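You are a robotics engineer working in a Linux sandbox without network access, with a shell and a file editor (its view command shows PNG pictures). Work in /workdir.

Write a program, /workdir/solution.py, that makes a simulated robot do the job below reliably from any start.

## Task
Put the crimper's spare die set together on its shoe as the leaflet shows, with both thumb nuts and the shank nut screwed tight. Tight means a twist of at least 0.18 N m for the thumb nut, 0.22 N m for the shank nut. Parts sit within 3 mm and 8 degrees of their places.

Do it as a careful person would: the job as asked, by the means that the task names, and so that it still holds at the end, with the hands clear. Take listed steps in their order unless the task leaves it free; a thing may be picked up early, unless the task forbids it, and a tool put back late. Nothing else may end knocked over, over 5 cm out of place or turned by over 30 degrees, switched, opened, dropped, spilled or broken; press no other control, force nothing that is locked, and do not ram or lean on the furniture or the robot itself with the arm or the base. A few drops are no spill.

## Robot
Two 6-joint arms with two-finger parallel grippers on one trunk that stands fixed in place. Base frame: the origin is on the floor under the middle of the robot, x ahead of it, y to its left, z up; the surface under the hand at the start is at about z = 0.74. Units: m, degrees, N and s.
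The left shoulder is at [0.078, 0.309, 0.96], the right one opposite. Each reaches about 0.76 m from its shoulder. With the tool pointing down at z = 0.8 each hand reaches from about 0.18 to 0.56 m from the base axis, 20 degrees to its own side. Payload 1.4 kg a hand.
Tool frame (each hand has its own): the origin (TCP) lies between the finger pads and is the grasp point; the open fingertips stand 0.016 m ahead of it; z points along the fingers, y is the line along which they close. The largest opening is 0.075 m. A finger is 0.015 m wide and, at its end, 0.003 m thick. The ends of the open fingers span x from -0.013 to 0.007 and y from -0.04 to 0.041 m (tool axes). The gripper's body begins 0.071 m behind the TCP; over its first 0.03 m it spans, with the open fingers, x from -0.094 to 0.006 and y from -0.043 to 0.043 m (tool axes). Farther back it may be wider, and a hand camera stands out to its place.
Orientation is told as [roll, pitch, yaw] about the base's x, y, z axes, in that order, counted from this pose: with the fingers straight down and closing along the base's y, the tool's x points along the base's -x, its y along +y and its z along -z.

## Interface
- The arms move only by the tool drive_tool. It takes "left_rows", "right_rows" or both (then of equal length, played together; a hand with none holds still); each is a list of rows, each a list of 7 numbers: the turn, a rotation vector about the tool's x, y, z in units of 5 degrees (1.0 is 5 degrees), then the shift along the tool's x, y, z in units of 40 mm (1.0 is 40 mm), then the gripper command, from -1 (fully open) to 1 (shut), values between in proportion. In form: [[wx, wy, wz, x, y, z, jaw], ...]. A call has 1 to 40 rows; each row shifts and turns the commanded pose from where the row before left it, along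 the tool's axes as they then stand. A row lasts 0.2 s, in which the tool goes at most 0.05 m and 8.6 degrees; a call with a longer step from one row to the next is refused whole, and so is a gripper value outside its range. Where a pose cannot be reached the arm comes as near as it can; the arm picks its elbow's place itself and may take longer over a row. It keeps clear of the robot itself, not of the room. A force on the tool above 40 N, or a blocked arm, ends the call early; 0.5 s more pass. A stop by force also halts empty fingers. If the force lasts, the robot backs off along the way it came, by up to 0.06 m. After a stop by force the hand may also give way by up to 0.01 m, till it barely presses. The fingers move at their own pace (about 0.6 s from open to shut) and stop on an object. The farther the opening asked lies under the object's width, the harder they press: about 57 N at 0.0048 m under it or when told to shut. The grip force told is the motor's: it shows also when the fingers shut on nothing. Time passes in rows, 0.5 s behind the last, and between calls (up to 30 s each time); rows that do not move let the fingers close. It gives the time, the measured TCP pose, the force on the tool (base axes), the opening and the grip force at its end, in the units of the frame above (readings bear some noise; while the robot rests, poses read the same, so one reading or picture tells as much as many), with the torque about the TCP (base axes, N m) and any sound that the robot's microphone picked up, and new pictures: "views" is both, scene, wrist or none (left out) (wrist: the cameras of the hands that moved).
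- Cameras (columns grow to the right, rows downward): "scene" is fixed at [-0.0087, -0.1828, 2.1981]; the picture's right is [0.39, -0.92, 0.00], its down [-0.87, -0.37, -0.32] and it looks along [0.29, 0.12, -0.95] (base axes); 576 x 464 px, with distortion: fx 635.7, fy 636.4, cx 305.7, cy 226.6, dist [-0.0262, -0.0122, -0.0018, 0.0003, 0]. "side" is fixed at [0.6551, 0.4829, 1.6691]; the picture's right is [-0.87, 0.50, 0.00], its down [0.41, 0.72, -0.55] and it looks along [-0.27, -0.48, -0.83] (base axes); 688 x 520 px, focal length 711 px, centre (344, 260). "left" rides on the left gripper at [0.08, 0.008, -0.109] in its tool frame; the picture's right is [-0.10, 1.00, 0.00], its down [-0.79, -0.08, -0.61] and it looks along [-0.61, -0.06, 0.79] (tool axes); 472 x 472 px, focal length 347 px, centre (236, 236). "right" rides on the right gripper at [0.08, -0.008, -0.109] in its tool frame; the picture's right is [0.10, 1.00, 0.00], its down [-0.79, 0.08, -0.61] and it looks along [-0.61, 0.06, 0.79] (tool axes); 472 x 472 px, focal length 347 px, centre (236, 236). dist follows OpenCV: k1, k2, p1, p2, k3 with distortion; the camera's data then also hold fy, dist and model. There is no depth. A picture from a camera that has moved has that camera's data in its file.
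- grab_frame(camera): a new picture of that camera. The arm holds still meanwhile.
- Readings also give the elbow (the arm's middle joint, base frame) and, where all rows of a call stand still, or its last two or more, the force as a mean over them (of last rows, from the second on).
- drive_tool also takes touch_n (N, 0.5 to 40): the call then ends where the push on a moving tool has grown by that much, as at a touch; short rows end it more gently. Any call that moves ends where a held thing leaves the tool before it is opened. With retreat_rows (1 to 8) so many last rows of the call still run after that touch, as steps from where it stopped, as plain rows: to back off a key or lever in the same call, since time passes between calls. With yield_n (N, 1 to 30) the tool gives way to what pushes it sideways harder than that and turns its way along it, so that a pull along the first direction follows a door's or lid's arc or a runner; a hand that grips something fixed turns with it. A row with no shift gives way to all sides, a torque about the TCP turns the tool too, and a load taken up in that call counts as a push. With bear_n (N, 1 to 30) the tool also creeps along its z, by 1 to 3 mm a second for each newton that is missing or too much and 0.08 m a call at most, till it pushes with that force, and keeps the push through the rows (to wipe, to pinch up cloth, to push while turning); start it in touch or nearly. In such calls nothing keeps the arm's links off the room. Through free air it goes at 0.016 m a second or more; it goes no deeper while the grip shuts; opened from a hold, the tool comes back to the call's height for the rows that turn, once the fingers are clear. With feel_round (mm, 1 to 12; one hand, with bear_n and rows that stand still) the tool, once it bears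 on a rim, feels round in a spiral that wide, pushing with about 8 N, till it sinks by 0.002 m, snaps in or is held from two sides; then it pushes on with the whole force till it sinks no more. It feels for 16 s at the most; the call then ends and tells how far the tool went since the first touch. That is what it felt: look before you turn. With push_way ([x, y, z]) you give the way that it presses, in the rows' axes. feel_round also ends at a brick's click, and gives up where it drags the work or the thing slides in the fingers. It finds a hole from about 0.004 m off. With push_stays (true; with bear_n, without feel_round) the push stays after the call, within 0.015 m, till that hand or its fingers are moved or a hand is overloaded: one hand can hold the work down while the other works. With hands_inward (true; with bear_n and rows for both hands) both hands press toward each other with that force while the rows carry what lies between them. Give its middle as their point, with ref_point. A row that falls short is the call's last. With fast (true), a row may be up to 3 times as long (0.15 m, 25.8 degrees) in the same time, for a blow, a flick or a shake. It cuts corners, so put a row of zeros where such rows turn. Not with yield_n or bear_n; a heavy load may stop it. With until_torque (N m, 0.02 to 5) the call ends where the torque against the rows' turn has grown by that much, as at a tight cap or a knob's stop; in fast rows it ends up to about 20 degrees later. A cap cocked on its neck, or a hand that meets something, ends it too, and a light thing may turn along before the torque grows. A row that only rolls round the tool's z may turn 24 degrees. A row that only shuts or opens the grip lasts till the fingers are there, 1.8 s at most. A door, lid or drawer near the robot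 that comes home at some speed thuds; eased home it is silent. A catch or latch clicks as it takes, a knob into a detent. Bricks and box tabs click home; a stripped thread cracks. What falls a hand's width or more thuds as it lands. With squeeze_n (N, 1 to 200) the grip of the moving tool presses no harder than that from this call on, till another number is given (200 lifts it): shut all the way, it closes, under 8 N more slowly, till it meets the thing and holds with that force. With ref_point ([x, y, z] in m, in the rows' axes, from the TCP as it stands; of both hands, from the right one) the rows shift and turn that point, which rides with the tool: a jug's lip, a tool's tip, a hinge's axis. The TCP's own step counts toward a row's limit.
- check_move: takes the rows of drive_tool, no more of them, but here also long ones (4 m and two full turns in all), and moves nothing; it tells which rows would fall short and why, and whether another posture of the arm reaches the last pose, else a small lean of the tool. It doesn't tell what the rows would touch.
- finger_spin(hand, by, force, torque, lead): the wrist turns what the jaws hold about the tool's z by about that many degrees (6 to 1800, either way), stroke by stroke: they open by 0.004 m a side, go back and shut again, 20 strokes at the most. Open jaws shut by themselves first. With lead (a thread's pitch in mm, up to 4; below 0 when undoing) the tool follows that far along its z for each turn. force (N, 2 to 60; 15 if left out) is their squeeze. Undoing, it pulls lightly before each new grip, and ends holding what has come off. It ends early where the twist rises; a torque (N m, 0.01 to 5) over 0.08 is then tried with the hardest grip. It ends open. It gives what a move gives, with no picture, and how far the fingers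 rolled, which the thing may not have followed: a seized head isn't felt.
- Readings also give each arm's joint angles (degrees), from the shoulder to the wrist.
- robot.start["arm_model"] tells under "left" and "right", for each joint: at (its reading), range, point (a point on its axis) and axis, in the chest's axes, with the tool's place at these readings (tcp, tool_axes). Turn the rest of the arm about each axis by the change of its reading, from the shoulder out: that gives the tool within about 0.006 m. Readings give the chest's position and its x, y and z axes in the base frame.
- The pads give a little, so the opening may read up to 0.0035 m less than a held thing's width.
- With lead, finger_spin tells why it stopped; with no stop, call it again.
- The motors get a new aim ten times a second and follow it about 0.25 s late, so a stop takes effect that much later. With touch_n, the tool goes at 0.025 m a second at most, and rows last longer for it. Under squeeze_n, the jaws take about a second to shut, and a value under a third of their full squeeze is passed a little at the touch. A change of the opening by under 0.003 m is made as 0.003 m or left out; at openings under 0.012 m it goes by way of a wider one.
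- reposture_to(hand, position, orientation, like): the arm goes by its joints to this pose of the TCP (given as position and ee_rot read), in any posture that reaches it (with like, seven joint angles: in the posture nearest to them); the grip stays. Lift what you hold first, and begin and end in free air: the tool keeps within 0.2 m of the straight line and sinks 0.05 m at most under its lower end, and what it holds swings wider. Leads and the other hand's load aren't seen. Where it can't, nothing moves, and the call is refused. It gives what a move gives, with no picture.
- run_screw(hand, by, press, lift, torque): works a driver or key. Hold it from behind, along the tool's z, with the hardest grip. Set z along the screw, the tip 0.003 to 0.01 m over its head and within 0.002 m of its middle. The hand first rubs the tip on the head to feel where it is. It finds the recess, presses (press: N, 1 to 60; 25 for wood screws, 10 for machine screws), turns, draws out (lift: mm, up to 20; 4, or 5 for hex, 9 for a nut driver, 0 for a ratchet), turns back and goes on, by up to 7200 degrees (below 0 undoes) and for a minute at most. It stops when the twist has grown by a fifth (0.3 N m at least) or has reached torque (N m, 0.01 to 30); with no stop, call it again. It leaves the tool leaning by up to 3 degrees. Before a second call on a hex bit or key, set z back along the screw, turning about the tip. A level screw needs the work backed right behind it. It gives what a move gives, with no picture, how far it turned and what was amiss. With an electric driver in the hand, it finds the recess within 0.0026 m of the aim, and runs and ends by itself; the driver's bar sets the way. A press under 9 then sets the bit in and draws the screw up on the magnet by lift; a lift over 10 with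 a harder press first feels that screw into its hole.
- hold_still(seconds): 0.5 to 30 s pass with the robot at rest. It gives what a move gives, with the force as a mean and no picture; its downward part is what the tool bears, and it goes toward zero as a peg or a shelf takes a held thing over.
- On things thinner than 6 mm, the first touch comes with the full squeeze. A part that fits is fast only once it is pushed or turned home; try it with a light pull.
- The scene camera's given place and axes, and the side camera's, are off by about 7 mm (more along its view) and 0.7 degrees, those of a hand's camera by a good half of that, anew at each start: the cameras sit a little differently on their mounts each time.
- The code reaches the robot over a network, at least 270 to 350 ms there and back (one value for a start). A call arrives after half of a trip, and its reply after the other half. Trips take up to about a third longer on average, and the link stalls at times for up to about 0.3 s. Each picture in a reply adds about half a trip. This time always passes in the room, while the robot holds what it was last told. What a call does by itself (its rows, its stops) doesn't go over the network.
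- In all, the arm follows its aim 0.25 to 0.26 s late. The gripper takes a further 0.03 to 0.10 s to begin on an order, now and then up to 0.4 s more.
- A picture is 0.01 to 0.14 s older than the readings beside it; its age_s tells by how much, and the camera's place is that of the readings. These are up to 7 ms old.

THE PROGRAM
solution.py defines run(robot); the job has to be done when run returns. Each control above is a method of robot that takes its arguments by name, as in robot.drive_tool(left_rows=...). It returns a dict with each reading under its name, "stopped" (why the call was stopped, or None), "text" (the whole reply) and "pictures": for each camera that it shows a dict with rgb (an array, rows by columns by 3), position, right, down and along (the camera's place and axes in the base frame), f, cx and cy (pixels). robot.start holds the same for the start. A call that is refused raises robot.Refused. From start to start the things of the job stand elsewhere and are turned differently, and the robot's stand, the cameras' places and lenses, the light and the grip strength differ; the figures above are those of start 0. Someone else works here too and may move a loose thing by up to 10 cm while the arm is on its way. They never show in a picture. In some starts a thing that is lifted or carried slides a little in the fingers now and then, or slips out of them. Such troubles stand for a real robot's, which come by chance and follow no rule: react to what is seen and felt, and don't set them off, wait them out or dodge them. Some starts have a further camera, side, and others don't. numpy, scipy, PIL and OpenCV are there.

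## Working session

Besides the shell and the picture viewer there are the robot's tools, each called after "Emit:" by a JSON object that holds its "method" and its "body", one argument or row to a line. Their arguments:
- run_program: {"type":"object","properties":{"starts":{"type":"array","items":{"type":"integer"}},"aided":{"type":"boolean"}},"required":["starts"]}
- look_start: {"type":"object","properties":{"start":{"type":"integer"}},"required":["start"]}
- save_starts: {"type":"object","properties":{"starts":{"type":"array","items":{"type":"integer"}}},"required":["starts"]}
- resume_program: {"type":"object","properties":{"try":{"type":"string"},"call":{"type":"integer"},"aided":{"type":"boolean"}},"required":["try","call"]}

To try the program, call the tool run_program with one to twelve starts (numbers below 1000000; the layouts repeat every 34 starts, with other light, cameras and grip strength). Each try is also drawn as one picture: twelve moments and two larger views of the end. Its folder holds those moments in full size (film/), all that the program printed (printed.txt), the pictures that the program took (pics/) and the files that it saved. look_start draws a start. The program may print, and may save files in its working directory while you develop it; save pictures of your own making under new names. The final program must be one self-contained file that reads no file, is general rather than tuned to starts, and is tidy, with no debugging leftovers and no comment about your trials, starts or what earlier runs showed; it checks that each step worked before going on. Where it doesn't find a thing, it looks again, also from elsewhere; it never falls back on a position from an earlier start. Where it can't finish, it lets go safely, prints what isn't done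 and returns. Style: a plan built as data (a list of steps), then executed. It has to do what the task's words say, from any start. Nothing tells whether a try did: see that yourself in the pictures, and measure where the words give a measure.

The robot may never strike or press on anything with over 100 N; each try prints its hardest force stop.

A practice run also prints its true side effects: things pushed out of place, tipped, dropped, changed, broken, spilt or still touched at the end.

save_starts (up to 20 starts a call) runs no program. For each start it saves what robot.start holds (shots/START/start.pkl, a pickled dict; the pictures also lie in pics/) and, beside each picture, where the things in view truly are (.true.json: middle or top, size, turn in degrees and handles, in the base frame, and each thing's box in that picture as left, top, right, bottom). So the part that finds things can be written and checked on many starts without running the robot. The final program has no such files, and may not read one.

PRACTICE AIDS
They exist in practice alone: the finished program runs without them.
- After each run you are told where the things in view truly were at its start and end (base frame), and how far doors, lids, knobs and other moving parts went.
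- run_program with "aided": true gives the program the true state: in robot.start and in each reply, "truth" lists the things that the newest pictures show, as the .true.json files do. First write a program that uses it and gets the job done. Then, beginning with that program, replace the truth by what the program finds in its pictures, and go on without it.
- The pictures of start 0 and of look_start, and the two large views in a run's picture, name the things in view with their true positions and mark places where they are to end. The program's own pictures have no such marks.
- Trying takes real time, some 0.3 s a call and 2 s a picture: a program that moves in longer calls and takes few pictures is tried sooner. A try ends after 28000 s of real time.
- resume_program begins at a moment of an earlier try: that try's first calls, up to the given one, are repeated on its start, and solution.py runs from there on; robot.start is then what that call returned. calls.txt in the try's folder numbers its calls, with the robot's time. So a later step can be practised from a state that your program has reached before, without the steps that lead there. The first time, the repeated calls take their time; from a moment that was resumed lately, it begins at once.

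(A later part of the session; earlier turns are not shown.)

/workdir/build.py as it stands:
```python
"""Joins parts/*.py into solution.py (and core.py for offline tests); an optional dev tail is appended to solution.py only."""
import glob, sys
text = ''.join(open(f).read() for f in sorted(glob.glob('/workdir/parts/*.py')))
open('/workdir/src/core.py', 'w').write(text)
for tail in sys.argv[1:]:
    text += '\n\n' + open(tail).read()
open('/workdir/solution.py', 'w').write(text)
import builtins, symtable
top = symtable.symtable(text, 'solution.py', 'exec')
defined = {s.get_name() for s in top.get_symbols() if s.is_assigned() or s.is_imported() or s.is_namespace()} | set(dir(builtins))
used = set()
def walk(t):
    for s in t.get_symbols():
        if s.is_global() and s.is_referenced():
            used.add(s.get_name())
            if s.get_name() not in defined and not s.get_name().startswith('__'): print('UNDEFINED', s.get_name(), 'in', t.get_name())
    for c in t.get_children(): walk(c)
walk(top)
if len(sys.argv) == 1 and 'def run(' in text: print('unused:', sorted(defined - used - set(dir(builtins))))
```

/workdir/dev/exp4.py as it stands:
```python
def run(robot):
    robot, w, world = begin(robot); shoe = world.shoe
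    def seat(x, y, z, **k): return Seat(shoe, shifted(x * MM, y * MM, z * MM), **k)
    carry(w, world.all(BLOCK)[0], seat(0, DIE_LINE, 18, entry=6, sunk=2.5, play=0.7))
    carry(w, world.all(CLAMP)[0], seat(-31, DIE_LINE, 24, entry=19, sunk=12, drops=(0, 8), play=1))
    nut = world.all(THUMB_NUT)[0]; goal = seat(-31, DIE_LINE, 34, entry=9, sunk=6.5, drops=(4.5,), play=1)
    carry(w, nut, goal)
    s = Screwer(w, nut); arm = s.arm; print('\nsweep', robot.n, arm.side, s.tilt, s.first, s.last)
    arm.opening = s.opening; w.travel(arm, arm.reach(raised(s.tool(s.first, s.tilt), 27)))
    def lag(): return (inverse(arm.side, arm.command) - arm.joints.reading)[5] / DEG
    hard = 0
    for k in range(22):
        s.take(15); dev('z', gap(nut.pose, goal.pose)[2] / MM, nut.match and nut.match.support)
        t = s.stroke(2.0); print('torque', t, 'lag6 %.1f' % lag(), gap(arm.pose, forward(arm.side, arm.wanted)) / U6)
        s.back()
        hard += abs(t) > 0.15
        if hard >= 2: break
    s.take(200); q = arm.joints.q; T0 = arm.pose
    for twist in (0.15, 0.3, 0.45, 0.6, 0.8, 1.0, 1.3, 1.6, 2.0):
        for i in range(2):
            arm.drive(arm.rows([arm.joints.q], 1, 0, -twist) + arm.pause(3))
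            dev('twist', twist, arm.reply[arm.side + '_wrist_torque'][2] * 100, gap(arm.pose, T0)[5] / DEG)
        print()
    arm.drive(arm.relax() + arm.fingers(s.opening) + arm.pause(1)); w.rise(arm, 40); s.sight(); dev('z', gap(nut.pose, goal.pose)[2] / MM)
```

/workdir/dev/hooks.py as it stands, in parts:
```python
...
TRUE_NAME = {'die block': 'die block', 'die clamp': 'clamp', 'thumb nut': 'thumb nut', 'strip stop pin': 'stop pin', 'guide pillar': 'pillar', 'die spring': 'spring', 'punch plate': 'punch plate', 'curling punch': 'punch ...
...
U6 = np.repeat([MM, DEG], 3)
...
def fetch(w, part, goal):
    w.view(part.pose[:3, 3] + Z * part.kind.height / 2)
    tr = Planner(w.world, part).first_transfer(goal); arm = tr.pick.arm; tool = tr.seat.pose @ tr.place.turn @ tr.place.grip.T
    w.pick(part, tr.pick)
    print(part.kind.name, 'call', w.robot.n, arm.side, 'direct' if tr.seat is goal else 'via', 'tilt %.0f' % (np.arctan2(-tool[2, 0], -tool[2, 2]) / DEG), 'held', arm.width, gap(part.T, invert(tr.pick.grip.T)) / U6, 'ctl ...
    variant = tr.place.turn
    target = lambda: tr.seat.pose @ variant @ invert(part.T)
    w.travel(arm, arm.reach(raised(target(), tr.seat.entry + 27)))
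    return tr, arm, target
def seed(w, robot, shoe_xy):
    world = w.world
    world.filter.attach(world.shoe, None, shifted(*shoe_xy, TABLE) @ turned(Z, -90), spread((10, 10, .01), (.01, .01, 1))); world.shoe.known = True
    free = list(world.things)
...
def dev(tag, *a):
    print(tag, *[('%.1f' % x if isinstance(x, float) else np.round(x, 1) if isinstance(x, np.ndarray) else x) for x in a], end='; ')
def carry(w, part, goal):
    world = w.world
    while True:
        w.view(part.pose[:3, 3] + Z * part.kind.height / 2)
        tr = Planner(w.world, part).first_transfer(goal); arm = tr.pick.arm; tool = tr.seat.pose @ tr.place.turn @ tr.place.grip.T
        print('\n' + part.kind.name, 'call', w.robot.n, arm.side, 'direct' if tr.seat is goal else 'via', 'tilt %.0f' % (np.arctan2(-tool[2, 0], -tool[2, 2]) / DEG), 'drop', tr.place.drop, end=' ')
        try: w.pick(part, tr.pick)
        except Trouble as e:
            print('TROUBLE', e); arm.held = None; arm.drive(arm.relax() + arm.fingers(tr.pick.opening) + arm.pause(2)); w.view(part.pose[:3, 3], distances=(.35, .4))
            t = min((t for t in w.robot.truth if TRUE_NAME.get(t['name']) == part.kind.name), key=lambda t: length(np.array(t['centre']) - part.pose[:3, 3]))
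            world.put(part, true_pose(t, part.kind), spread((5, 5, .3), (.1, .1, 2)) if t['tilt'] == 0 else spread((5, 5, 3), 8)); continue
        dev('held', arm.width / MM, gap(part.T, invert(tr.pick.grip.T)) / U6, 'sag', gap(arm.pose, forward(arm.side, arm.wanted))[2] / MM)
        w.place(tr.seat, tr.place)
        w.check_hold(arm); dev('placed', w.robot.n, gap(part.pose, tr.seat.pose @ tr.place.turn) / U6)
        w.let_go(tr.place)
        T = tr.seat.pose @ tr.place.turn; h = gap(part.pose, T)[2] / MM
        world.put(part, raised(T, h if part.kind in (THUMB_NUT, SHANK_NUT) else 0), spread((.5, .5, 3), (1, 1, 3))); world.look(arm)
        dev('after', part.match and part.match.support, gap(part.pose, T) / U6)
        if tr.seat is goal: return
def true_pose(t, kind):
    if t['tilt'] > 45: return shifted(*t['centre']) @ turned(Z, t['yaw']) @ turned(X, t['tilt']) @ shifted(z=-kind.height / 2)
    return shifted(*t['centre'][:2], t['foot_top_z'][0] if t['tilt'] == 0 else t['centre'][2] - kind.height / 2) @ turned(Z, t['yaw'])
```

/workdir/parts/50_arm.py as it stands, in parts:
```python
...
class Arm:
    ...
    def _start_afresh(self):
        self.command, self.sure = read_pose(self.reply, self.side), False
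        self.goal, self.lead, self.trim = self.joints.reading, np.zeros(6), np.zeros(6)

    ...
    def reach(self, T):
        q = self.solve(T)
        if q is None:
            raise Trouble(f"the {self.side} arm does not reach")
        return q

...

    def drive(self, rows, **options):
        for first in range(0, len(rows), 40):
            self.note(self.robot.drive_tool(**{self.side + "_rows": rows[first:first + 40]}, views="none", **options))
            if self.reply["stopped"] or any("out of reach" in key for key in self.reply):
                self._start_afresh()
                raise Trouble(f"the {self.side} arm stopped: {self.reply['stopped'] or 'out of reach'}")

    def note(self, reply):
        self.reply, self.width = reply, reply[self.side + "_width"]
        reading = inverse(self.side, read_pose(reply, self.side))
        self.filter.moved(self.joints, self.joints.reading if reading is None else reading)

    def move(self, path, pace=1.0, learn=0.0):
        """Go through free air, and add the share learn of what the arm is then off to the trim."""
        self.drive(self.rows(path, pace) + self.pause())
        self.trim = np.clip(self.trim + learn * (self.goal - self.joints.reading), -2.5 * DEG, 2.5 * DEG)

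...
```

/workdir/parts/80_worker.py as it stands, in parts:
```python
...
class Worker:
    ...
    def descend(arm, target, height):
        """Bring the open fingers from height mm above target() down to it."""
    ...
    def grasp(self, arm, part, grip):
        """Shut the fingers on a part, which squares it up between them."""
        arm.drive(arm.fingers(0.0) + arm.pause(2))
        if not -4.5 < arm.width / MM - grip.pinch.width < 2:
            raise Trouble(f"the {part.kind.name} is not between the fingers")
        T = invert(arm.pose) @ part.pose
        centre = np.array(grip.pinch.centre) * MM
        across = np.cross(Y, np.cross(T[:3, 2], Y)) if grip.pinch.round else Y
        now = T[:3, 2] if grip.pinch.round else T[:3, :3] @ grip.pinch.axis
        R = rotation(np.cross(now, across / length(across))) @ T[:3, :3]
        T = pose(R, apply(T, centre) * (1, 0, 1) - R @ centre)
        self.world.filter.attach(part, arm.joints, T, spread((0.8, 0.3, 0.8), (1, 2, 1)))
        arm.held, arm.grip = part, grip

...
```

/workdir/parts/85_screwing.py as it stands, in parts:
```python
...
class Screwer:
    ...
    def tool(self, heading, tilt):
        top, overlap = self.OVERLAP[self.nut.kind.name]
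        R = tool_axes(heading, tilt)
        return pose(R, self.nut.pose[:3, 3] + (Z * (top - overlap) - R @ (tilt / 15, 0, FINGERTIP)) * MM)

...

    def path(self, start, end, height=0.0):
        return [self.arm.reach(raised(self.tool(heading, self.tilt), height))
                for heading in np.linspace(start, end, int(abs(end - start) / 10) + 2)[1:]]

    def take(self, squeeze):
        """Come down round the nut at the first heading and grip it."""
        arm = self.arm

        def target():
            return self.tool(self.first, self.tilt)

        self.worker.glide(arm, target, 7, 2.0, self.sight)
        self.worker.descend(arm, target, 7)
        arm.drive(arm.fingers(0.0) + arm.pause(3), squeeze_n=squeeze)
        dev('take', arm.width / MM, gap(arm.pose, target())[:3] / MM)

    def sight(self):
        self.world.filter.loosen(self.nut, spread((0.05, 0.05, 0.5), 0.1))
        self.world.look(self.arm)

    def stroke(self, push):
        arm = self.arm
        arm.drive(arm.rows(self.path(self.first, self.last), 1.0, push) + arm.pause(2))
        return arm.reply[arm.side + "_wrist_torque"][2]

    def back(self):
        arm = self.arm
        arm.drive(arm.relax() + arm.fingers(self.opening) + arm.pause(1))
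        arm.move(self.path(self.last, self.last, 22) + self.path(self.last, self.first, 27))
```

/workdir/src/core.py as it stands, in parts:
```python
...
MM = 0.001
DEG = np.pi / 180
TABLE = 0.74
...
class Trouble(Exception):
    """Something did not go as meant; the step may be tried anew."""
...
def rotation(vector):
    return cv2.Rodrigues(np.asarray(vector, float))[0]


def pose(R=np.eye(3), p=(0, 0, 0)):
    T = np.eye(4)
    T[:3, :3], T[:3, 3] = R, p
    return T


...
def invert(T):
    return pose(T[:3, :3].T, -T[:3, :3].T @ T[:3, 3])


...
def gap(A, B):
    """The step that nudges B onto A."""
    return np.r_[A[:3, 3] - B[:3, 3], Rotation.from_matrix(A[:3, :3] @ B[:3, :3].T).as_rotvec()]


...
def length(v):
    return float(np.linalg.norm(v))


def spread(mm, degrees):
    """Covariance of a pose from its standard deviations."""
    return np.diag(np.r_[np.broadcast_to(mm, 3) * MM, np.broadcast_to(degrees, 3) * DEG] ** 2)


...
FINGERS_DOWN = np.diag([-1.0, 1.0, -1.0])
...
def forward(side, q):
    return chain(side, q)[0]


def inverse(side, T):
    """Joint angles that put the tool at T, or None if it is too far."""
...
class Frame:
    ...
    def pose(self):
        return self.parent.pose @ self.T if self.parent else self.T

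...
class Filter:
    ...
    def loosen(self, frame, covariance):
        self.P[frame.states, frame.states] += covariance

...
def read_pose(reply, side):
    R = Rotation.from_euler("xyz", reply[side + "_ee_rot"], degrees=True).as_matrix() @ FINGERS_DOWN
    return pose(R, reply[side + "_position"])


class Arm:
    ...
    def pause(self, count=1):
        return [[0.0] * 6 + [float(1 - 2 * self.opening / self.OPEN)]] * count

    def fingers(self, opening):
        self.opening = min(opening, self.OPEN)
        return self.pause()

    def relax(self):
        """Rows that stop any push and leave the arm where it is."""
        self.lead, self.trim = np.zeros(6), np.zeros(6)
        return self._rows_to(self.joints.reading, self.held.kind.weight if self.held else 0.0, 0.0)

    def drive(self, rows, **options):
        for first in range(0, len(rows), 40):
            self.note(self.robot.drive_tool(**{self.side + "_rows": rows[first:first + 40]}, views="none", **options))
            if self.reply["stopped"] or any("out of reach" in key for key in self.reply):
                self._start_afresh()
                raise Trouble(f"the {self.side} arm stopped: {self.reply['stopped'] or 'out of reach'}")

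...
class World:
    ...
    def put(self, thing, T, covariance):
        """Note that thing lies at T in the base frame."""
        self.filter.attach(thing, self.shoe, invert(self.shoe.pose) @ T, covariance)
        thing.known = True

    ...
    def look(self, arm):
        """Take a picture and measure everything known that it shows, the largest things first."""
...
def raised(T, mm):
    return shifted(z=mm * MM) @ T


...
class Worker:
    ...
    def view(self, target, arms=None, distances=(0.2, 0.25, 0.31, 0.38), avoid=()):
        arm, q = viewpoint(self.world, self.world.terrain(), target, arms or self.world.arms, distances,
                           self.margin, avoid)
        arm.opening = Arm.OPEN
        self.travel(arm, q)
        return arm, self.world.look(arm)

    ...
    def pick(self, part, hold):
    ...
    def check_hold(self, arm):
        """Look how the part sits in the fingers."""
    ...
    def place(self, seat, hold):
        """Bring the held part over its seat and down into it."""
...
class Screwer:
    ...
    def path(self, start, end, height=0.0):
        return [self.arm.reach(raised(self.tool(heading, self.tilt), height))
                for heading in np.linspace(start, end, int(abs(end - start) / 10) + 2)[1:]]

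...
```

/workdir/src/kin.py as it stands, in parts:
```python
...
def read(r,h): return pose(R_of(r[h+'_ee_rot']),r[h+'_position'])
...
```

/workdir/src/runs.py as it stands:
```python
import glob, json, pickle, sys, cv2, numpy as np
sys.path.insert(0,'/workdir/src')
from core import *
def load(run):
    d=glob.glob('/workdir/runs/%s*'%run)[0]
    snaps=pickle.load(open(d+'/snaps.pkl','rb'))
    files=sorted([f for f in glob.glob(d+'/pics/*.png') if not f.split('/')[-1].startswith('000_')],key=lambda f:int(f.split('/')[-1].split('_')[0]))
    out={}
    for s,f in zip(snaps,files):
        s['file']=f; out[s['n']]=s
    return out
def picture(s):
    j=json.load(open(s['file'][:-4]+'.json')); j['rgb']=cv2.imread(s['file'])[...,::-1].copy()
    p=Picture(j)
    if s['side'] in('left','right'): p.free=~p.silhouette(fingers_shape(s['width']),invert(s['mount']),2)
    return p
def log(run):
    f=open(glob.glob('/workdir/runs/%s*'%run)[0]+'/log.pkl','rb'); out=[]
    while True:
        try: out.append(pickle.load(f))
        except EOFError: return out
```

Emit:
{"method": "run_program", "body": {
  "starts": [0],
  "aided": true
}}

```text
start 0: the program crashed; ended at 90 s after 52 calls; force stops 0; side effects: none; picture: runs/013_start0/film.png
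truly, at the start (base frame, m): die block middle [0.33, -0.025, 0.751], turned -141.0 degrees; die clamp middle [0.293, -0.155, 0.745], turned 105.0 degrees; guide pillar middle [0.374, 0.202, 0.794], turned -85.0 degrees; die spring middle [0.651, 0.165, 0.762], turned 100.0 degrees; die clamp middle [0.252, -0.231, 0.745], turned -107.0 degrees; guide pillar middle [0.381, 0.112, 0.794], turned -85.0 degrees; die spring middle [0.455, 0.068, 0.762], turned 119.0 degrees; strip stop pin middle [0.434, 0.267, 0.753], turned 73.0 degrees; punch plate middle [0.528, -0.388, 0.763], turned 100.0 degrees; curling punch middle [0.255, -0.007, 0.763], turned -169.0 degrees; thumb nut middle [0.351, -0.1, 0.747], turned -93.0 degrees; thumb nut middle [0.386, -0.542, 0.747], turned 0.0 degrees; shank nut middle [0.254, -0.439, 0.757], turned -132.0 degrees; die parts board middle [0.372, -0.345, 0.744], turned -90.0 degrees; pin holder middle [0.338, 0.154, 0.754], turned -85.0 degrees; plate rest middle [0.529, -0.329, 0.747], turned -86.0 degrees
truly, at the end (base frame, m): die block middle [0.437, -0.08, 0.769], turned 90.0 degrees; die clamp middle [0.338, -0.107, 0.752], turned 117.0 degrees; guide pillar middle [0.374, 0.202, 0.794], turned -85.0 degrees; die spring middle [0.651, 0.165, 0.762], turned 100.0 degrees; die clamp middle [0.252, -0.231, 0.745], turned -107.0 degrees; guide pillar middle [0.381, 0.112, 0.794], turned -85.0 degrees; die spring middle [0.455, 0.068, 0.762], turned 119.0 degrees; strip stop pin middle [0.434, 0.267, 0.753], turned 73.0 degrees; punch plate middle [0.528, -0.388, 0.763], turned 100.0 degrees; curling punch middle [0.255, -0.007, 0.763], turned -169.0 degrees; thumb nut middle [0.357, -0.091, 0.747], turned -96.0 degrees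; thumb nut middle [0.386, -0.542, 0.747], turned 0.0 degrees; shank nut middle [0.254, -0.439, 0.757], turned -132.0 degrees; pin holder middle [0.338, 0.154, 0.754], turned -85.0 degrees; die parts board middle [0.372, -0.345, 0.744], turned -90.0 degrees; plate rest middle [0.529, -0.329, 0.747], turned -86.0 degrees

die block call 14 right direct tilt -0 drop 0 held 23.7 [-1.   0.  -0.7  0.1 -0.7  0. ] sag -0.5; over [ 0.4  0.4  6.5  0.3  0.  -0. ]; in 0 -1.5; placed 35 [ 0.4 -0.3 -1.5 -0.2 -0.2 -0. ]; after 0.8 [-0.1 -0.3 -0.9  0.4 -0.1  0.2]; 
clamp call 40 right direct tilt 0 drop 8 held 27.4 [-1.  -0.1  0.2 -0.3 -0.7 -0. ] sag 0.3;    !! call 52 drive_tool stopped in row 5 (right hand): the held thing left the tool; the commanded pose is now the measured one {'stopped in row 5 (right hand)': 'the held thing left the tool; the commanded pose is now the measured one'}
Traceback (most recent call last):
  File "solution.py", line 1574, in run
    carry(w, world.all(CLAMP)[0], seat(-31, DIE_LINE, 24, entry=19, sunk=12, drops=(0, 8), play=1))
    ~~~~~^^^^^^^^^^^^^^^^^^^^^^^^^^^^^^^^^^^^^^^^^^^^^^^^^^^^^^^^^^^^^^^^^^^^^^^^^^^^^^^^^^^^^^^^^^
  File "solution.py", line 1558, in carry
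    w.place(tr.seat, tr.place)
    ~~~~~~~^^^^^^^^^^^^^^^^^^^
  File "solution.py", line 1396, in place
    self.travel(arm, arm.reach(raised(target(), seat.entry + 27)))
    ~~~~~~~~~~~^^^^^^^^^^^^^^^^^^^^^^^^^^^^^^^^^^^^^^^^^^^^^^^^^^^
  File "solution.py", line 1260, in travel
    self.follow(arm, q)
    ~~~~~~~~~~~^^^^^^^^
  File "solution.py", line 1266, in follow
    arm.move(route(arm, self.world.terrain(), q, self.margin))
    ~~~~~~~~^^^^^^^^^^^^^^^^^^^^^^^^^^^^^^^^^^^^^^^^^^^^^^^^^^
  File "solution.py", line 850, in move
    self.drive(self.rows(path, pace) + self.pause())
    ~~~~~~~~~~^^^^^^^^^^^^^^^^^^^^^^^^^^^^^^^^^^^^^^
  File "solution.py", line 841, in drive
    raise Trouble(f"the {self.side} arm stopped: {self.reply['stopped'] or 'out of reach'}")
<run_path>.Trouble: the right arm stopped: stopped in row 5 (right hand): the held thing left the tool; the commanded pose is now the measured one
```

```bash
cd /workdir; python - <<'E'
p='/workdir/dev/hooks.py'; s=open(p).read()
a=s.index("        try: w.pick(part, tr.pick)"); b=s.index("        w.check_hold(arm); dev('placed'")
s=s[:a]+"""        try:
            w.pick(part, tr.pick)
            dev('held', arm.width / MM, gap(part.T, invert(tr.pick.grip.T)) / U6, 'sag', gap(arm.pose, forward(arm.side, arm.wanted))[2] / MM)
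            w.place(tr.seat, tr.place)
        except Trouble as e:
            print('TROUBLE', e); T = part.pose.copy(); T[2, 3] = TABLE; world.put(part, T, spread(1, 1)); arm.held = None; arm.drive(arm.relax() + arm.fingers(tr.pick.opening) + arm.pause(2)); w.view(T[:3, 3], distances=(.35, .4))
            t = min((t for t in w.robot.truth if TRUE_NAME.get(t['name']) == part.kind.name), key=lambda t: length(np.array(t['centre']) - part.pose[:3, 3]))
            world.put(part, true_pose(t, part.kind), spread((5, 5, .3), (.1, .1, 2)) if t['tilt'] == 0 else spread((5, 5, 3), 12)); continue
"""+s[b:]
open(p,'w').write(s)
E
python build.py dev/hooks.py dev/exp4.py
```

```text
(no output)
```

Emit:
{"method": "run_program", "body": {
  "starts": [0],
  "aided": true
}}

```text
start 0: the program crashed; ended at 655 s after 300 calls; force stops 0; side effects: none; picture: runs/014_start0/film.png
truly, at the start (base frame, m): die block middle [0.33, -0.025, 0.751], turned -141.0 degrees; die clamp middle [0.293, -0.155, 0.745], turned 105.0 degrees; guide pillar middle [0.374, 0.202, 0.794], turned -85.0 degrees; die spring middle [0.651, 0.165, 0.762], turned 100.0 degrees; die clamp middle [0.252, -0.231, 0.745], turned -107.0 degrees; guide pillar middle [0.381, 0.112, 0.794], turned -85.0 degrees; die spring middle [0.455, 0.068, 0.762], turned 119.0 degrees; strip stop pin middle [0.434, 0.267, 0.753], turned 73.0 degrees; punch plate middle [0.528, -0.388, 0.763], turned 100.0 degrees; curling punch middle [0.255, -0.007, 0.763], turned -169.0 degrees; thumb nut middle [0.351, -0.1, 0.747], turned -93.0 degrees; thumb nut middle [0.386, -0.542, 0.747], turned 0.0 degrees; shank nut middle [0.254, -0.439, 0.757], turned -132.0 degrees; die parts board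 middle [0.372, -0.345, 0.744], turned -90.0 degrees; pin holder middle [0.338, 0.154, 0.754], turned -85.0 degrees; plate rest middle [0.529, -0.329, 0.747], turned -86.0 degrees
truly, at the end (base frame, m): die block middle [0.437, -0.08, 0.769], turned 90.0 degrees; die clamp middle [0.437, -0.049, 0.769], turned 90.0 degrees; guide pillar middle [0.374, 0.202, 0.794], turned -85.0 degrees; die spring middle [0.651, 0.165, 0.762], turned 100.0 degrees; die clamp middle [0.252, -0.231, 0.745], turned -107.0 degrees; guide pillar middle [0.381, 0.112, 0.794], turned -85.0 degrees; die spring middle [0.455, 0.068, 0.762], turned 119.0 degrees; strip stop pin middle [0.434, 0.267, 0.753], turned 73.0 degrees; punch plate middle [0.528, -0.388, 0.763], turned 100.0 degrees; curling punch middle [0.255, -0.007, 0.763], turned -169.0 degrees; thumb nut middle [0.437, -0.049, 0.781], turned -6.0 degrees; thumb nut middle [0.386, -0.542, 0.747], turned 0.0 degrees; shank nut middle [0.254, -0.439, 0.757], turned -132.0 degrees; leaflet middle [0.683, -0.08, 0.873], turned -90.0 degrees; pin holder middle [0.338, 0.154, 0.754], turned -85.0 degrees; plate rest middle [0.529, -0.329, 0.747], turned -86.0 degrees
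 [ 0.53 -0.59 -4.79  0.09  0.26  0.3 ]
take 24.4 [-0.8  1.1 -3.4]; z 3.4 0.7; torque 0.02 lag6 1.1 [ 0.62 -0.48 -5.92 -0.1   0.49  0.1 ]
take 24.4 [ 0.3 -1.6 -3.1]; z 3.0 0.7; torque -0.01 lag6 1.1 [-0.99  0.9  -5.24  0.1   0.56  0.51]
take 24.4 [-0.6  1.3 -3.9]; z 2.6 0.7; torque 0.02 lag6 1.1 [ 0.93 -0.67 -6.24 -0.26  0.37  0.1 ]
take 24.4 [-0.3  0.3 -3.2]; z 2.1 0.7; torque 0.02 lag6 1.3 [ 0.2  -0.15 -5.58 -0.13  0.5   0.4 ]
take 24.4 [-0.3  0.7 -1.9]; z 1.7 0.8; torque -0.01 lag6 1.3 [ 0.13 -0.03 -4.45 -0.21  0.15  0.49]
take 24.4 [-0.3  0.4 -2.3]; z 1.2 0.7; torque 0.07 lag6 1.7 [ 0.36 -0.49 -5.09 -0.13  0.65  0.62]
take 24.1 [-0.3  0.9 -2.4]; z 0.9 0.7; torque 0.09 lag6 1.3 [ 0.46 -0.49 -4.69 -0.4   0.1   0.09]
take 24.4 [-0.3  0.1 -2.1]; z 0.2 0.7; torque 0.0 lag6 1.7 [-0.24  0.4  -4.51 -0.13  0.23  0.5 ]
take 24.4 [ 0.2 -0.5 -0.7]; z -0.2 0.7; torque 0.02 lag6 1.9 [-0.35  0.57 -3.4  -0.13  0.33  0.9 ]
take 24.4 [-0.2 -0.2 -3.2]; z -0.6 0.7; torque 0.13 lag6 2.5 [ 0.15 -0.27 -5.92 -0.45  0.4   1.4 ]
take 24.4 [ 0.3 -1.2 -3.6]; z -0.9 0.7; torque 0.1 lag6 2.9 [ 3.17 -3.46 -4.62 -0.68 -0.08  1.29]
take 24.1 [-0.1 -0.6 -2.9]; z -0.7 0.7; torque 4.05 lag6 26.6 [ 7.52 -4.67 -3.38  0.45 -4.03 25.18]
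take 24.4 [-0.3 -0.3 -2. ]; z -0.8 0.7; torque 0.06 lag6 2.7 [ 1.11 -1.08 -5.58 -0.35  0.34  0.71]
take 24.4 [-0.4  1.8 -2.2]; z -1.0 0.7;    !! call 300 drive_tool stopped in row 21 (right hand): the held thing left the tool; the commanded pose is now the measured one {'stopped in row 21 (right hand)': 'the held thing left the tool; the commanded pose is now the measured one'}
Traceback (most recent call last):
  File "solution.py", line 1584, in run
    t = s.stroke(2.0); print('torque', t, 'lag6 %.1f' % lag(), gap(arm.pose, forward(arm.side, arm.wanted)) / U6)
  File "solution.py", line 1471, in stroke
    arm.drive(arm.rows(self.path(self.first, self.last), 1.0, push) + arm.pause(2))
    ~~~~~~~~~^^^^^^^^^^^^^^^^^^^^^^^^^^^^^^^^^^^^^^^^^^^^^^^^^^^^^^^^^^^^^^^^^^^^^^
  File "solution.py", line 841, in drive
    raise Trouble(f"the {self.side} arm stopped: {self.reply['stopped'] or 'out of reach'}")
<run_path>.Trouble: the right arm stopped: stopped in row 21 (right hand): the held thing left the tool; the commanded pose is now the measured one
```

```bash
cd /workdir; head -8 runs/014_start0/printed.txt | cut -c1-330; python - <<'E'
import sys; sys.path.insert(0,'/workdir/src')
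from runs import *
L=log('014')
for n,(k,kw,r) in enumerate(L):
    if n>235 and k=='drive_tool' and (len(kw['right_rows'])>20 or 'squeeze_n' in kw): print(n,len(kw['right_rows']),r['right_width'],r['right_grip_force'],r['right_wrist_torque'],r['right_contact_force'],[l for l in r['text'].split('\n') if not l.startswith(('left','right','chest','truth','t:'))][:3])
E
cd runs/014_start0; ls ov_* | tail -4
```

```text
die block call 14 right direct tilt -0 drop 0 held 23.7 [ 0.2  0.  -0.3 -0.2 -0.2 -0.2] sag -1.9; over [ 0.3 -0.4  5.9 -0.3 -0.2  0. ]; in 0 -1.3; placed 37 [ 1.1 -0.2 -1.3 -0.2 -0.2  0. ]; after 0.8 [ 0.2 -0.3 -0.4  0.4  0.3  0.1]; 
clamp call 42 right direct tilt 0 drop 8 held 27.4 [-1.4 -0.   1.1 -0.3 -0.5  0.2] sag -0.3; over [ 0.  -0.6 23.6  0.1 -0.   0.1]; in 0 14.5; in 0 5.8; placed 62 [-0.5  0.3  5.7  0.3 -0.1  0.2]; after 0.9 [ 0.3  0.1  0.4 -0.2  0.   0. ]; 
thumb nut call 67 right direct tilt 0 drop 4.5 held 24.1 [-2.1  0.  -1.3 -0.1  1.   0.1] sag -2.1; over [-0.8 -1.   9.3 -0.2  0.3 -0.1]; in 0 4.2; placed 90 [-0.1  1.6  4.1 -0.3  0.1 -0.1]; after 0.8 [0.  0.  5.5 0.3 0.3 0.1]; 
sweep 93 right 0 110.0 -50.0
take 24.1 [-0.1  0.8 -3.4]; z 5.3 0.7; torque 0.03 lag6 0.7 [ 0.45 -0.64 -5.75  0.21  0.58  0.12]
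take 24.8 [-0.1 -0.2 -3.1]; z 4.8 0.7; torque 0.02 lag6 0.4 [-0.02 -0.24 -5.73 -0.01  0.25  0.  ]
take 24.4 [ 0.5 -0.6  0.4]; z 4.5 0.7; torque 0.04 lag6 0.8 [-0.01  0.1  -2.21  0.46  0.44  0.31]
241 4 0.0244 13.9 [0.0, 0.0, -0.03] [0.2, -0.8, 0.5] []
242 36 0.0244 14.1 [-0.05, -0.03, 0.02] [1.1, 1.6, 0.1] []
244 36 0.0366 0.1 [0.02, 0.01, -0.02] [1.2, 1.6, 0.6] []
252 4 0.0244 13.6 [0.02, -0.07, -0.03] [-0.6, -1.0, 1.2] []
253 36 0.0244 13.8 [0.05, -0.05, 0.13] [0.8, 1.2, -0.1] []
255 36 0.0366 0.1 [-0.06, 0.01, 0.0] [1.4, 0.2, -0.9] []
264 4 0.0244 11.8 [0.02, 0.0, 0.01] [-0.2, -0.3, 1.5] []
265 36 0.0244 12.4 [0.08, -0.09, 0.1] [1.7, 0.0, 1.4] []
267 36 0.0363 0.0 [0.02, 0.02, 0.0] [1.0, 0.5, 0.6] []
275 4 0.0241 15.1 [0.04, -0.03, 0.03] [-0.9, -1.2, 0.7] []
276 36 0.0226 12.9 [0.33, 0.42, 4.05] [7.0, -2.1, 1.9] []
278 39 0.0366 0.0 [-0.03, -0.02, -0.04] [1.0, 0.4, 0.4] []
287 4 0.0244 13.6 [0.03, 0.01, -0.03] [0.7, 0.2, 1.7] []
288 36 0.0241 10.9 [0.08, 0.0, 0.06] [1.3, 0.6, 0.5] []
290 36 0.0363 0.0 [0.04, 0.01, 0.01] [0.9, 1.1, -0.2] []
299 4 0.0244 14.1 [-0.03, 0.07, -0.01] [0.2, 0.9, 2.3] []
300 36 0.0 44.2 [-0.02, -0.01, 0.02] [0.8, 0.4, 0.4] ['stopped in row 21 (right hand): the held thing left the tool; the commanded pose is now the measured one']
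ov_0280.jpg
ov_0283.jpg
ov_0292.jpg
ov_0295.jpg
```

```bash
cd /workdir; cat > tmp/s4.py <<'E'
import sys; sys.path.insert(0,'/workdir/src')
from runs import *
np.set_printoptions(linewidth=200,suppress=True,precision=2)
run=sys.argv[1]; lo,hi=int(sys.argv[2]),int(sys.argv[3])
L=log(run); aim={}; prev={}
for n,(name,kw,r) in enumerate(L):
    if name=='reposture_to':
        side=kw['hand']; aim[side]=pose(Rotation.from_euler('xyz',kw['orientation'],degrees=True).as_matrix()@FINGERS_DOWN,kw['position'])
    elif name=='drive_tool':
        side='left' if 'left_rows' in kw else 'right'
        for row in kw[side+'_rows']: aim[side]=aim[side]@pose(rotation(np.array(row[:3])*5*DEG),np.array(row[3:6])*.04)
    else: continue
    T=read_pose(r,side); q=inverse(side,T); qc=inverse(side,aim[side])
    if lo<=n<=hi and side in prev: print(n,len(kw.get(side+'_rows',[])),'z cmd %.1f read %.1f'%(aim[side][2,3]*1e3,T[2,3]*1e3),'dq',((q-prev[side][0])/DEG)[1:4],'e',((qc-q)/DEG)[1:4],r[side+'_width'],r[side+'_contact_force'][2])
    prev[side]=q,qc
    if r['stopped']: aim[side]=read_pose(r,side)
E
python tmp/s4.py 014 94 130; python tmp/s4.py 014 15 24
```

```text
94 4 z cmd 835.2 read 828.9 dq [-1.96  5.17 -2.19] e [-1.2   0.68 -0.55] 0.0363 0.0
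95 3 z cmd 816.8 read 824.2 dq [ 0.09  0.87 -1.39] e [ 0.62  0.65 -0.44] 0.0363 1.2
97 2 z cmd 809.2 read 817.9 dq [-0.02  1.52 -1.49] e [ 1.1   0.04 -0.3 ] 0.0363 0.2
98 2 z cmd 802.5 read 810.5 dq [ 0.87  0.16 -0.62] e [ 0.88  0.24 -0.66] 0.0363 0.0
100 2 z cmd 802.0 read 809.5 dq [ 0.23 -0.29 -0.27] e [ 0.65  0.53 -0.71] 0.0363 0.1
101 3 z cmd 797.0 read 806.7 dq [ 0.14  0.36 -0.82] e [ 0.84  0.71 -0.77] 0.0363 0.4
102 2 z cmd 794.0 read 803.1 dq [ 0.31  0.27 -0.49] e [ 0.76  0.71 -0.79] 0.0363 0.1
103 4 z cmd 794.0 read 800.1 dq [ 0.12  0.45 -0.45] e [ 0.64  0.26 -0.34] 0.0241 1.8
104 36 z cmd 802.8 read 800.5 dq [-0.72  1.96 -0.84] e [-0.9   1.02 -0.72] 0.0241 0.7
105 3 z cmd 800.5 read 800.5 dq [ 0.05 -0.06  0.14] e [-0.05  0.06 -0.14] 0.037 0.6
106 36 z cmd 834.9 read 828.3 dq [-0.86 -5.43  6.36] e [-1.36  0.88 -0.7 ] 0.037 0.3
107 3 z cmd 816.5 read 825.3 dq [-0.06  0.74 -1.22] e [ 0.61  0.97 -0.76] 0.037 0.5
109 2 z cmd 808.2 read 817.4 dq [ 0.    1.84 -1.84] e [ 1.03  0.27 -0.47] 0.037 0.3
110 2 z cmd 801.6 read 810.5 dq [ 0.66  0.39 -0.97] e [ 0.99  0.24 -0.48] 0.037 -0.4
112 3 z cmd 796.2 read 805.1 dq [ 0.59  0.16 -0.76] e [ 0.76  0.66 -0.71] 0.037 -0.2
113 2 z cmd 794.0 read 802.9 dq [ 0.05  0.36 -0.52] e [ 0.88  0.5  -0.57] 0.037 1.0
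114 4 z cmd 794.0 read 799.8 dq [ 0.34  0.11 -0.35] e [ 0.55  0.39 -0.22] 0.0248 0.6
115 36 z cmd 801.5 read 799.9 dq [-1.05  2.47 -1.36] e [-0.63  0.73 -0.21] 0.0248 0.1
116 3 z cmd 799.9 read 799.8 dq [ 0.04 -0.04  0.02] e [-0.04  0.04 -0.02] 0.0366 -0.7
117 36 z cmd 834.4 read 828.4 dq [-1.03 -5.23  6.37] e [-0.9   0.17 -0.2 ] 0.0366 0.6
118 3 z cmd 816.0 read 824.8 dq [ 0.22  0.39 -0.85] e [ 0.8   0.62 -0.63] 0.0366 1.3
120 2 z cmd 807.5 read 816.9 dq [ 0.36  1.19 -1.53] e [ 0.98  0.33 -0.55] 0.0366 0.7
121 2 z cmd 800.9 read 809.6 dq [ 0.76  0.24 -0.92] e [ 0.77  0.59 -0.69] 0.0366 0.7
123 3 z cmd 796.1 read 805.0 dq [ 0.3   0.46 -0.77] e [ 0.8   0.63 -0.76] 0.0366 0.6
124 2 z cmd 794.0 read 803.3 dq [ 0.28 -0.13 -0.15] e [ 0.68  0.94 -0.97] 0.0366 0.2
125 4 z cmd 794.0 read 803.3 dq [-0.01  0.03  0.08] e [ 0.7   0.92 -1.04] 0.0244 3.2
126 36 z cmd 801.5 read 803.2 dq [-1.12  2.78 -1.79] e [-0.38  0.98 -0.71] 0.0244 2.0
127 3 z cmd 803.2 read 803.3 dq [ 0.12 -0.22  0.23] e [-0.12  0.22 -0.23] 0.0366 -1.1
128 36 z cmd 834.1 read 828.9 dq [-1.09 -4.55  5.65] e [-0.7   0.02 -0.21] 0.0366 0.4
129 3 z cmd 815.7 read 821.8 dq [ 0.07  1.52 -1.59] e [ 1.14 -0.67  0.11] 0.0366 0.5
15 18 z cmd 807.7 read 802.1 dq [-14.7   31.44 -21.31] e [-1.04  0.34 -0.33] 0.0422 -0.2
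16 3 z cmd 787.4 read 792.8 dq [ 1.07  0.6  -2.02] e [ 0.55  0.5  -0.29] 0.0422 -0.1
18 2 z cmd 781.9 read 787.9 dq [ 0.49  0.35 -1.11] e [ 0.81  0.18 -0.34] 0.0422 -0.1
19 2 z cmd 775.6 read 780.5 dq [ 1.01  0.18 -1.03] e [ 0.62  0.19 -0.37] 0.0422 0.4
21 2 z cmd 775.3 read 780.4 dq [-0.1   0.14 -0.39] e [ 0.72  0.05 -0.21] 0.0422 0.2
22 3 z cmd 764.7 read 770.9 dq [ 1.37  0.08 -1.57] e [ 0.64  0.5  -0.38] 0.0422 0.8
23 2 z cmd 762.6 read 768.8 dq [ 0.22  0.19 -0.4 ] e [ 0.69  0.4  -0.33] 0.0422 1.4
24 3 z cmd 762.6 read 768.4 dq [ 0.09 -0.06  0.25] e [ 0.6   0.46 -0.58] 0.0237 1.1
```

```bash
cd /workdir; python - <<'E'
p='/workdir/parts/80_worker.py'; s=open(p).read()
s=s.replace("arm.drive(arm.fingers(0.0) + arm.pause(2))","arm.drive(arm.relax() + arm.pause() + arm.fingers(0.0) + arm.pause(2), squeeze_n=200)")
open(p,'w').write(s)
p='/workdir/parts/50_arm.py'; s=open(p).read()
a=s.index('    def drive'); b=s.index('    def note')
s=s[:a]+'''    def attempt(self, rows, **options):
        """Play rows; gives the reason if they were cut short."""
        for first in range(0, len(rows), 40):
            self.note(self.robot.drive_tool(**{self.side + "_rows": rows[first:first + 40]}, views="none", **options))
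            if self.reply["stopped"] or any("out of reach" in key for key in self.reply):
                self._start_afresh()
                return self.reply["stopped"] or "out of reach"
        return None

    def drive(self, rows, **options):
        reason = self.attempt(rows, **options)
        if reason:
            raise Trouble(f"the {self.side} arm stopped: {reason}")

'''+s[b:]
open(p,'w').write(s)
p='/workdir/parts/85_screwing.py'; s=open(p).read()
a=s.index('    def path')
s=s[:a]+'''    def path(self, start, end, height=0.0):
        return [self.arm.reach(raised(self.tool(heading, self.tilt), height))
                for heading in np.linspace(start, end, int(abs(end - start) / 6.5) + 2)[1:]]

    def target(self):
        return self.tool(self.first, self.tilt)

    def sight(self):
        self.world.filter.loosen(self.nut, spread((0.05, 0.05, 0.5), 0.1))
        self.world.look(self.arm)

    @property
    def heading(self):
        across = self.arm.pose[:3, 1]
        return np.arctan2(-across[0], across[1]) / DEG

    def come_down(self, look):
        """Bring the open fingers down round the nut, at the first heading."""
        arm = self.arm
        arm.move([arm.reach(raised(self.target(), height)) for height in (12, 7)], 0.5, 0.6)
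        if look:
            self.sight()
        dev('pre', gap(arm.pose, self.target())[:3] / MM)
        self.worker.descend(arm, self.target, 7)
        dev('take', gap(arm.pose, self.target())[:3] / MM)

    def stroke(self, push):
        """Grip and turn; tells whether the nut held back."""
        arm = self.arm
        rows = arm.relax() + arm.pause() + arm.fingers(0.0) + arm.pause(2)
        stopped = arm.attempt(rows + arm.rows(self.path(self.first, self.last), 1.0, push) + arm.pause(),
                              squeeze_n=30, until_torque=0.25)
        dev('end', self.heading, arm.width / MM, gap(arm.pose, self.tool(self.heading, self.tilt))[:3] / MM, arm.reply[arm.side + "_wrist_torque"][2] * 100)
        return stopped

    def go_back(self):
        arm, heading = self.arm, self.heading
        rows = arm.relax() + arm.pause() + arm.fingers(self.opening) + arm.pause()
        arm.drive(rows + arm.rows(self.path(heading, heading, 14)) + arm.rows(self.path(heading, self.first, 17)))
'''
open(p,'w').write(s)
p='/workdir/dev/exp4.py'; s=open(p).read()
a=s.index("    hard = 0"); b=s.index("    for twist in")
s=s[:a]+'''    for k in range(22):
        s.come_down(k % 3 == 0); stopped = s.stroke(1.0); print('z %.1f' % (gap(nut.pose, goal.pose)[2] / MM))
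        s.go_back()
        if stopped: break
    s.come_down(True); arm.drive(arm.relax() + arm.pause() + arm.fingers(0.0) + arm.pause(2), squeeze_n=200); T0 = arm.pose
'''+s[b:].replace("(0.15, 0.3, 0.45, 0.6, 0.8, 1.0, 1.3, 1.6, 2.0)","(0.15, 0.3, 0.45, 0.6, 0.8, 1.0, 1.3)")
open(p,'w').write(s)
E
python build.py dev/hooks.py dev/exp4.py
```

```text
(no output)
```

Emit:
{"method": "resume_program", "body": {
  "try": "runs/014_start0",
  "call": 1,
  "aided": true
}}

```text
start 0: the program crashed; ended at 1 s after 0 calls; force stops 0; side effects: none; picture: runs/015_start0/film.png
truly, at the start (base frame, m): die block middle [0.33, -0.025, 0.751], turned -141.0 degrees; die clamp middle [0.293, -0.155, 0.745], turned 105.0 degrees; guide pillar middle [0.374, 0.202, 0.794], turned -85.0 degrees; die spring middle [0.651, 0.165, 0.762], turned 100.0 degrees; die clamp middle [0.252, -0.231, 0.745], turned -107.0 degrees; guide pillar middle [0.381, 0.112, 0.794], turned -85.0 degrees; die spring middle [0.455, 0.068, 0.762], turned 119.0 degrees; strip stop pin middle [0.434, 0.267, 0.753], turned 73.0 degrees; punch plate middle [0.528, -0.388, 0.763], turned 100.0 degrees; curling punch middle [0.255, -0.007, 0.763], turned -169.0 degrees; thumb nut middle [0.351, -0.1, 0.747], turned -93.0 degrees; thumb nut middle [0.386, -0.542, 0.747], turned 0.0 degrees; shank nut middle [0.254, -0.439, 0.757], turned -132.0 degrees; die parts board middle [0.372, -0.345, 0.744], turned -90.0 degrees; pin holder middle [0.338, 0.154, 0.754], turned -85.0 degrees; plate rest middle [0.529, -0.329, 0.747], turned -86.0 degrees
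truly, at the end (base frame, m): die block middle [0.33, -0.025, 0.751], turned -141.0 degrees; die clamp middle [0.293, -0.155, 0.745], turned 105.0 degrees; guide pillar middle [0.374, 0.202, 0.794], turned -85.0 degrees; die spring middle [0.651, 0.165, 0.762], turned 100.0 degrees; die clamp middle [0.252, -0.231, 0.745], turned -107.0 degrees; guide pillar middle [0.381, 0.112, 0.794], turned -85.0 degrees; die spring middle [0.455, 0.068, 0.762], turned 119.0 degrees; strip stop pin middle [0.434, 0.267, 0.753], turned 73.0 degrees; punch plate middle [0.528, -0.388, 0.763], turned 100.0 degrees; curling punch middle [0.255, -0.007, 0.763], turned -169.0 degrees; thumb nut middle [0.351, -0.1, 0.747], turned -93.0 degrees; thumb nut middle [0.386, -0.542, 0.747], turned 0.0 degrees; shank nut middle [0.254, -0.439, 0.757], turned -132.0 degrees; die parts board middle [0.372, -0.345, 0.744], turned -90.0 degrees; pin holder middle [0.338, 0.154, 0.754], turned -85.0 degrees; plate rest middle [0.529, -0.329, 0.747], turned -86.0 degrees
Traceback (most recent call last):
  File "solution.py", line 1589, in run
    robot, w, world = begin(robot); shoe = world.shoe
                      ~~~~~^^^^^^^
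  File "solution.py", line 1531, in begin
    robot = Spy(robot); w = Worker(robot); world = w.world
                            ~~~~~~^^^^^^^
  File "solution.py", line 1257, in __init__
    self.robot, self.world = robot, World(robot)
                                    ~~~~~^^^^^^^
  File "solution.py", line 978, in __init__
    self.arms = [Arm(robot, side, self.filter) for side in ARM_BASE]
                 ~~~^^^^^^^^^^^^^^^^^^^^^^^^^^
  File "solution.py", line 755, in __init__
    mount = invert(read_pose(self.reply, side)) @ axes_pose(robot.start["pictures"][side])
                                                            ~~~~~~~~~~~~~~~~~~~~~~~^^^^^^
KeyError: 'left'
```

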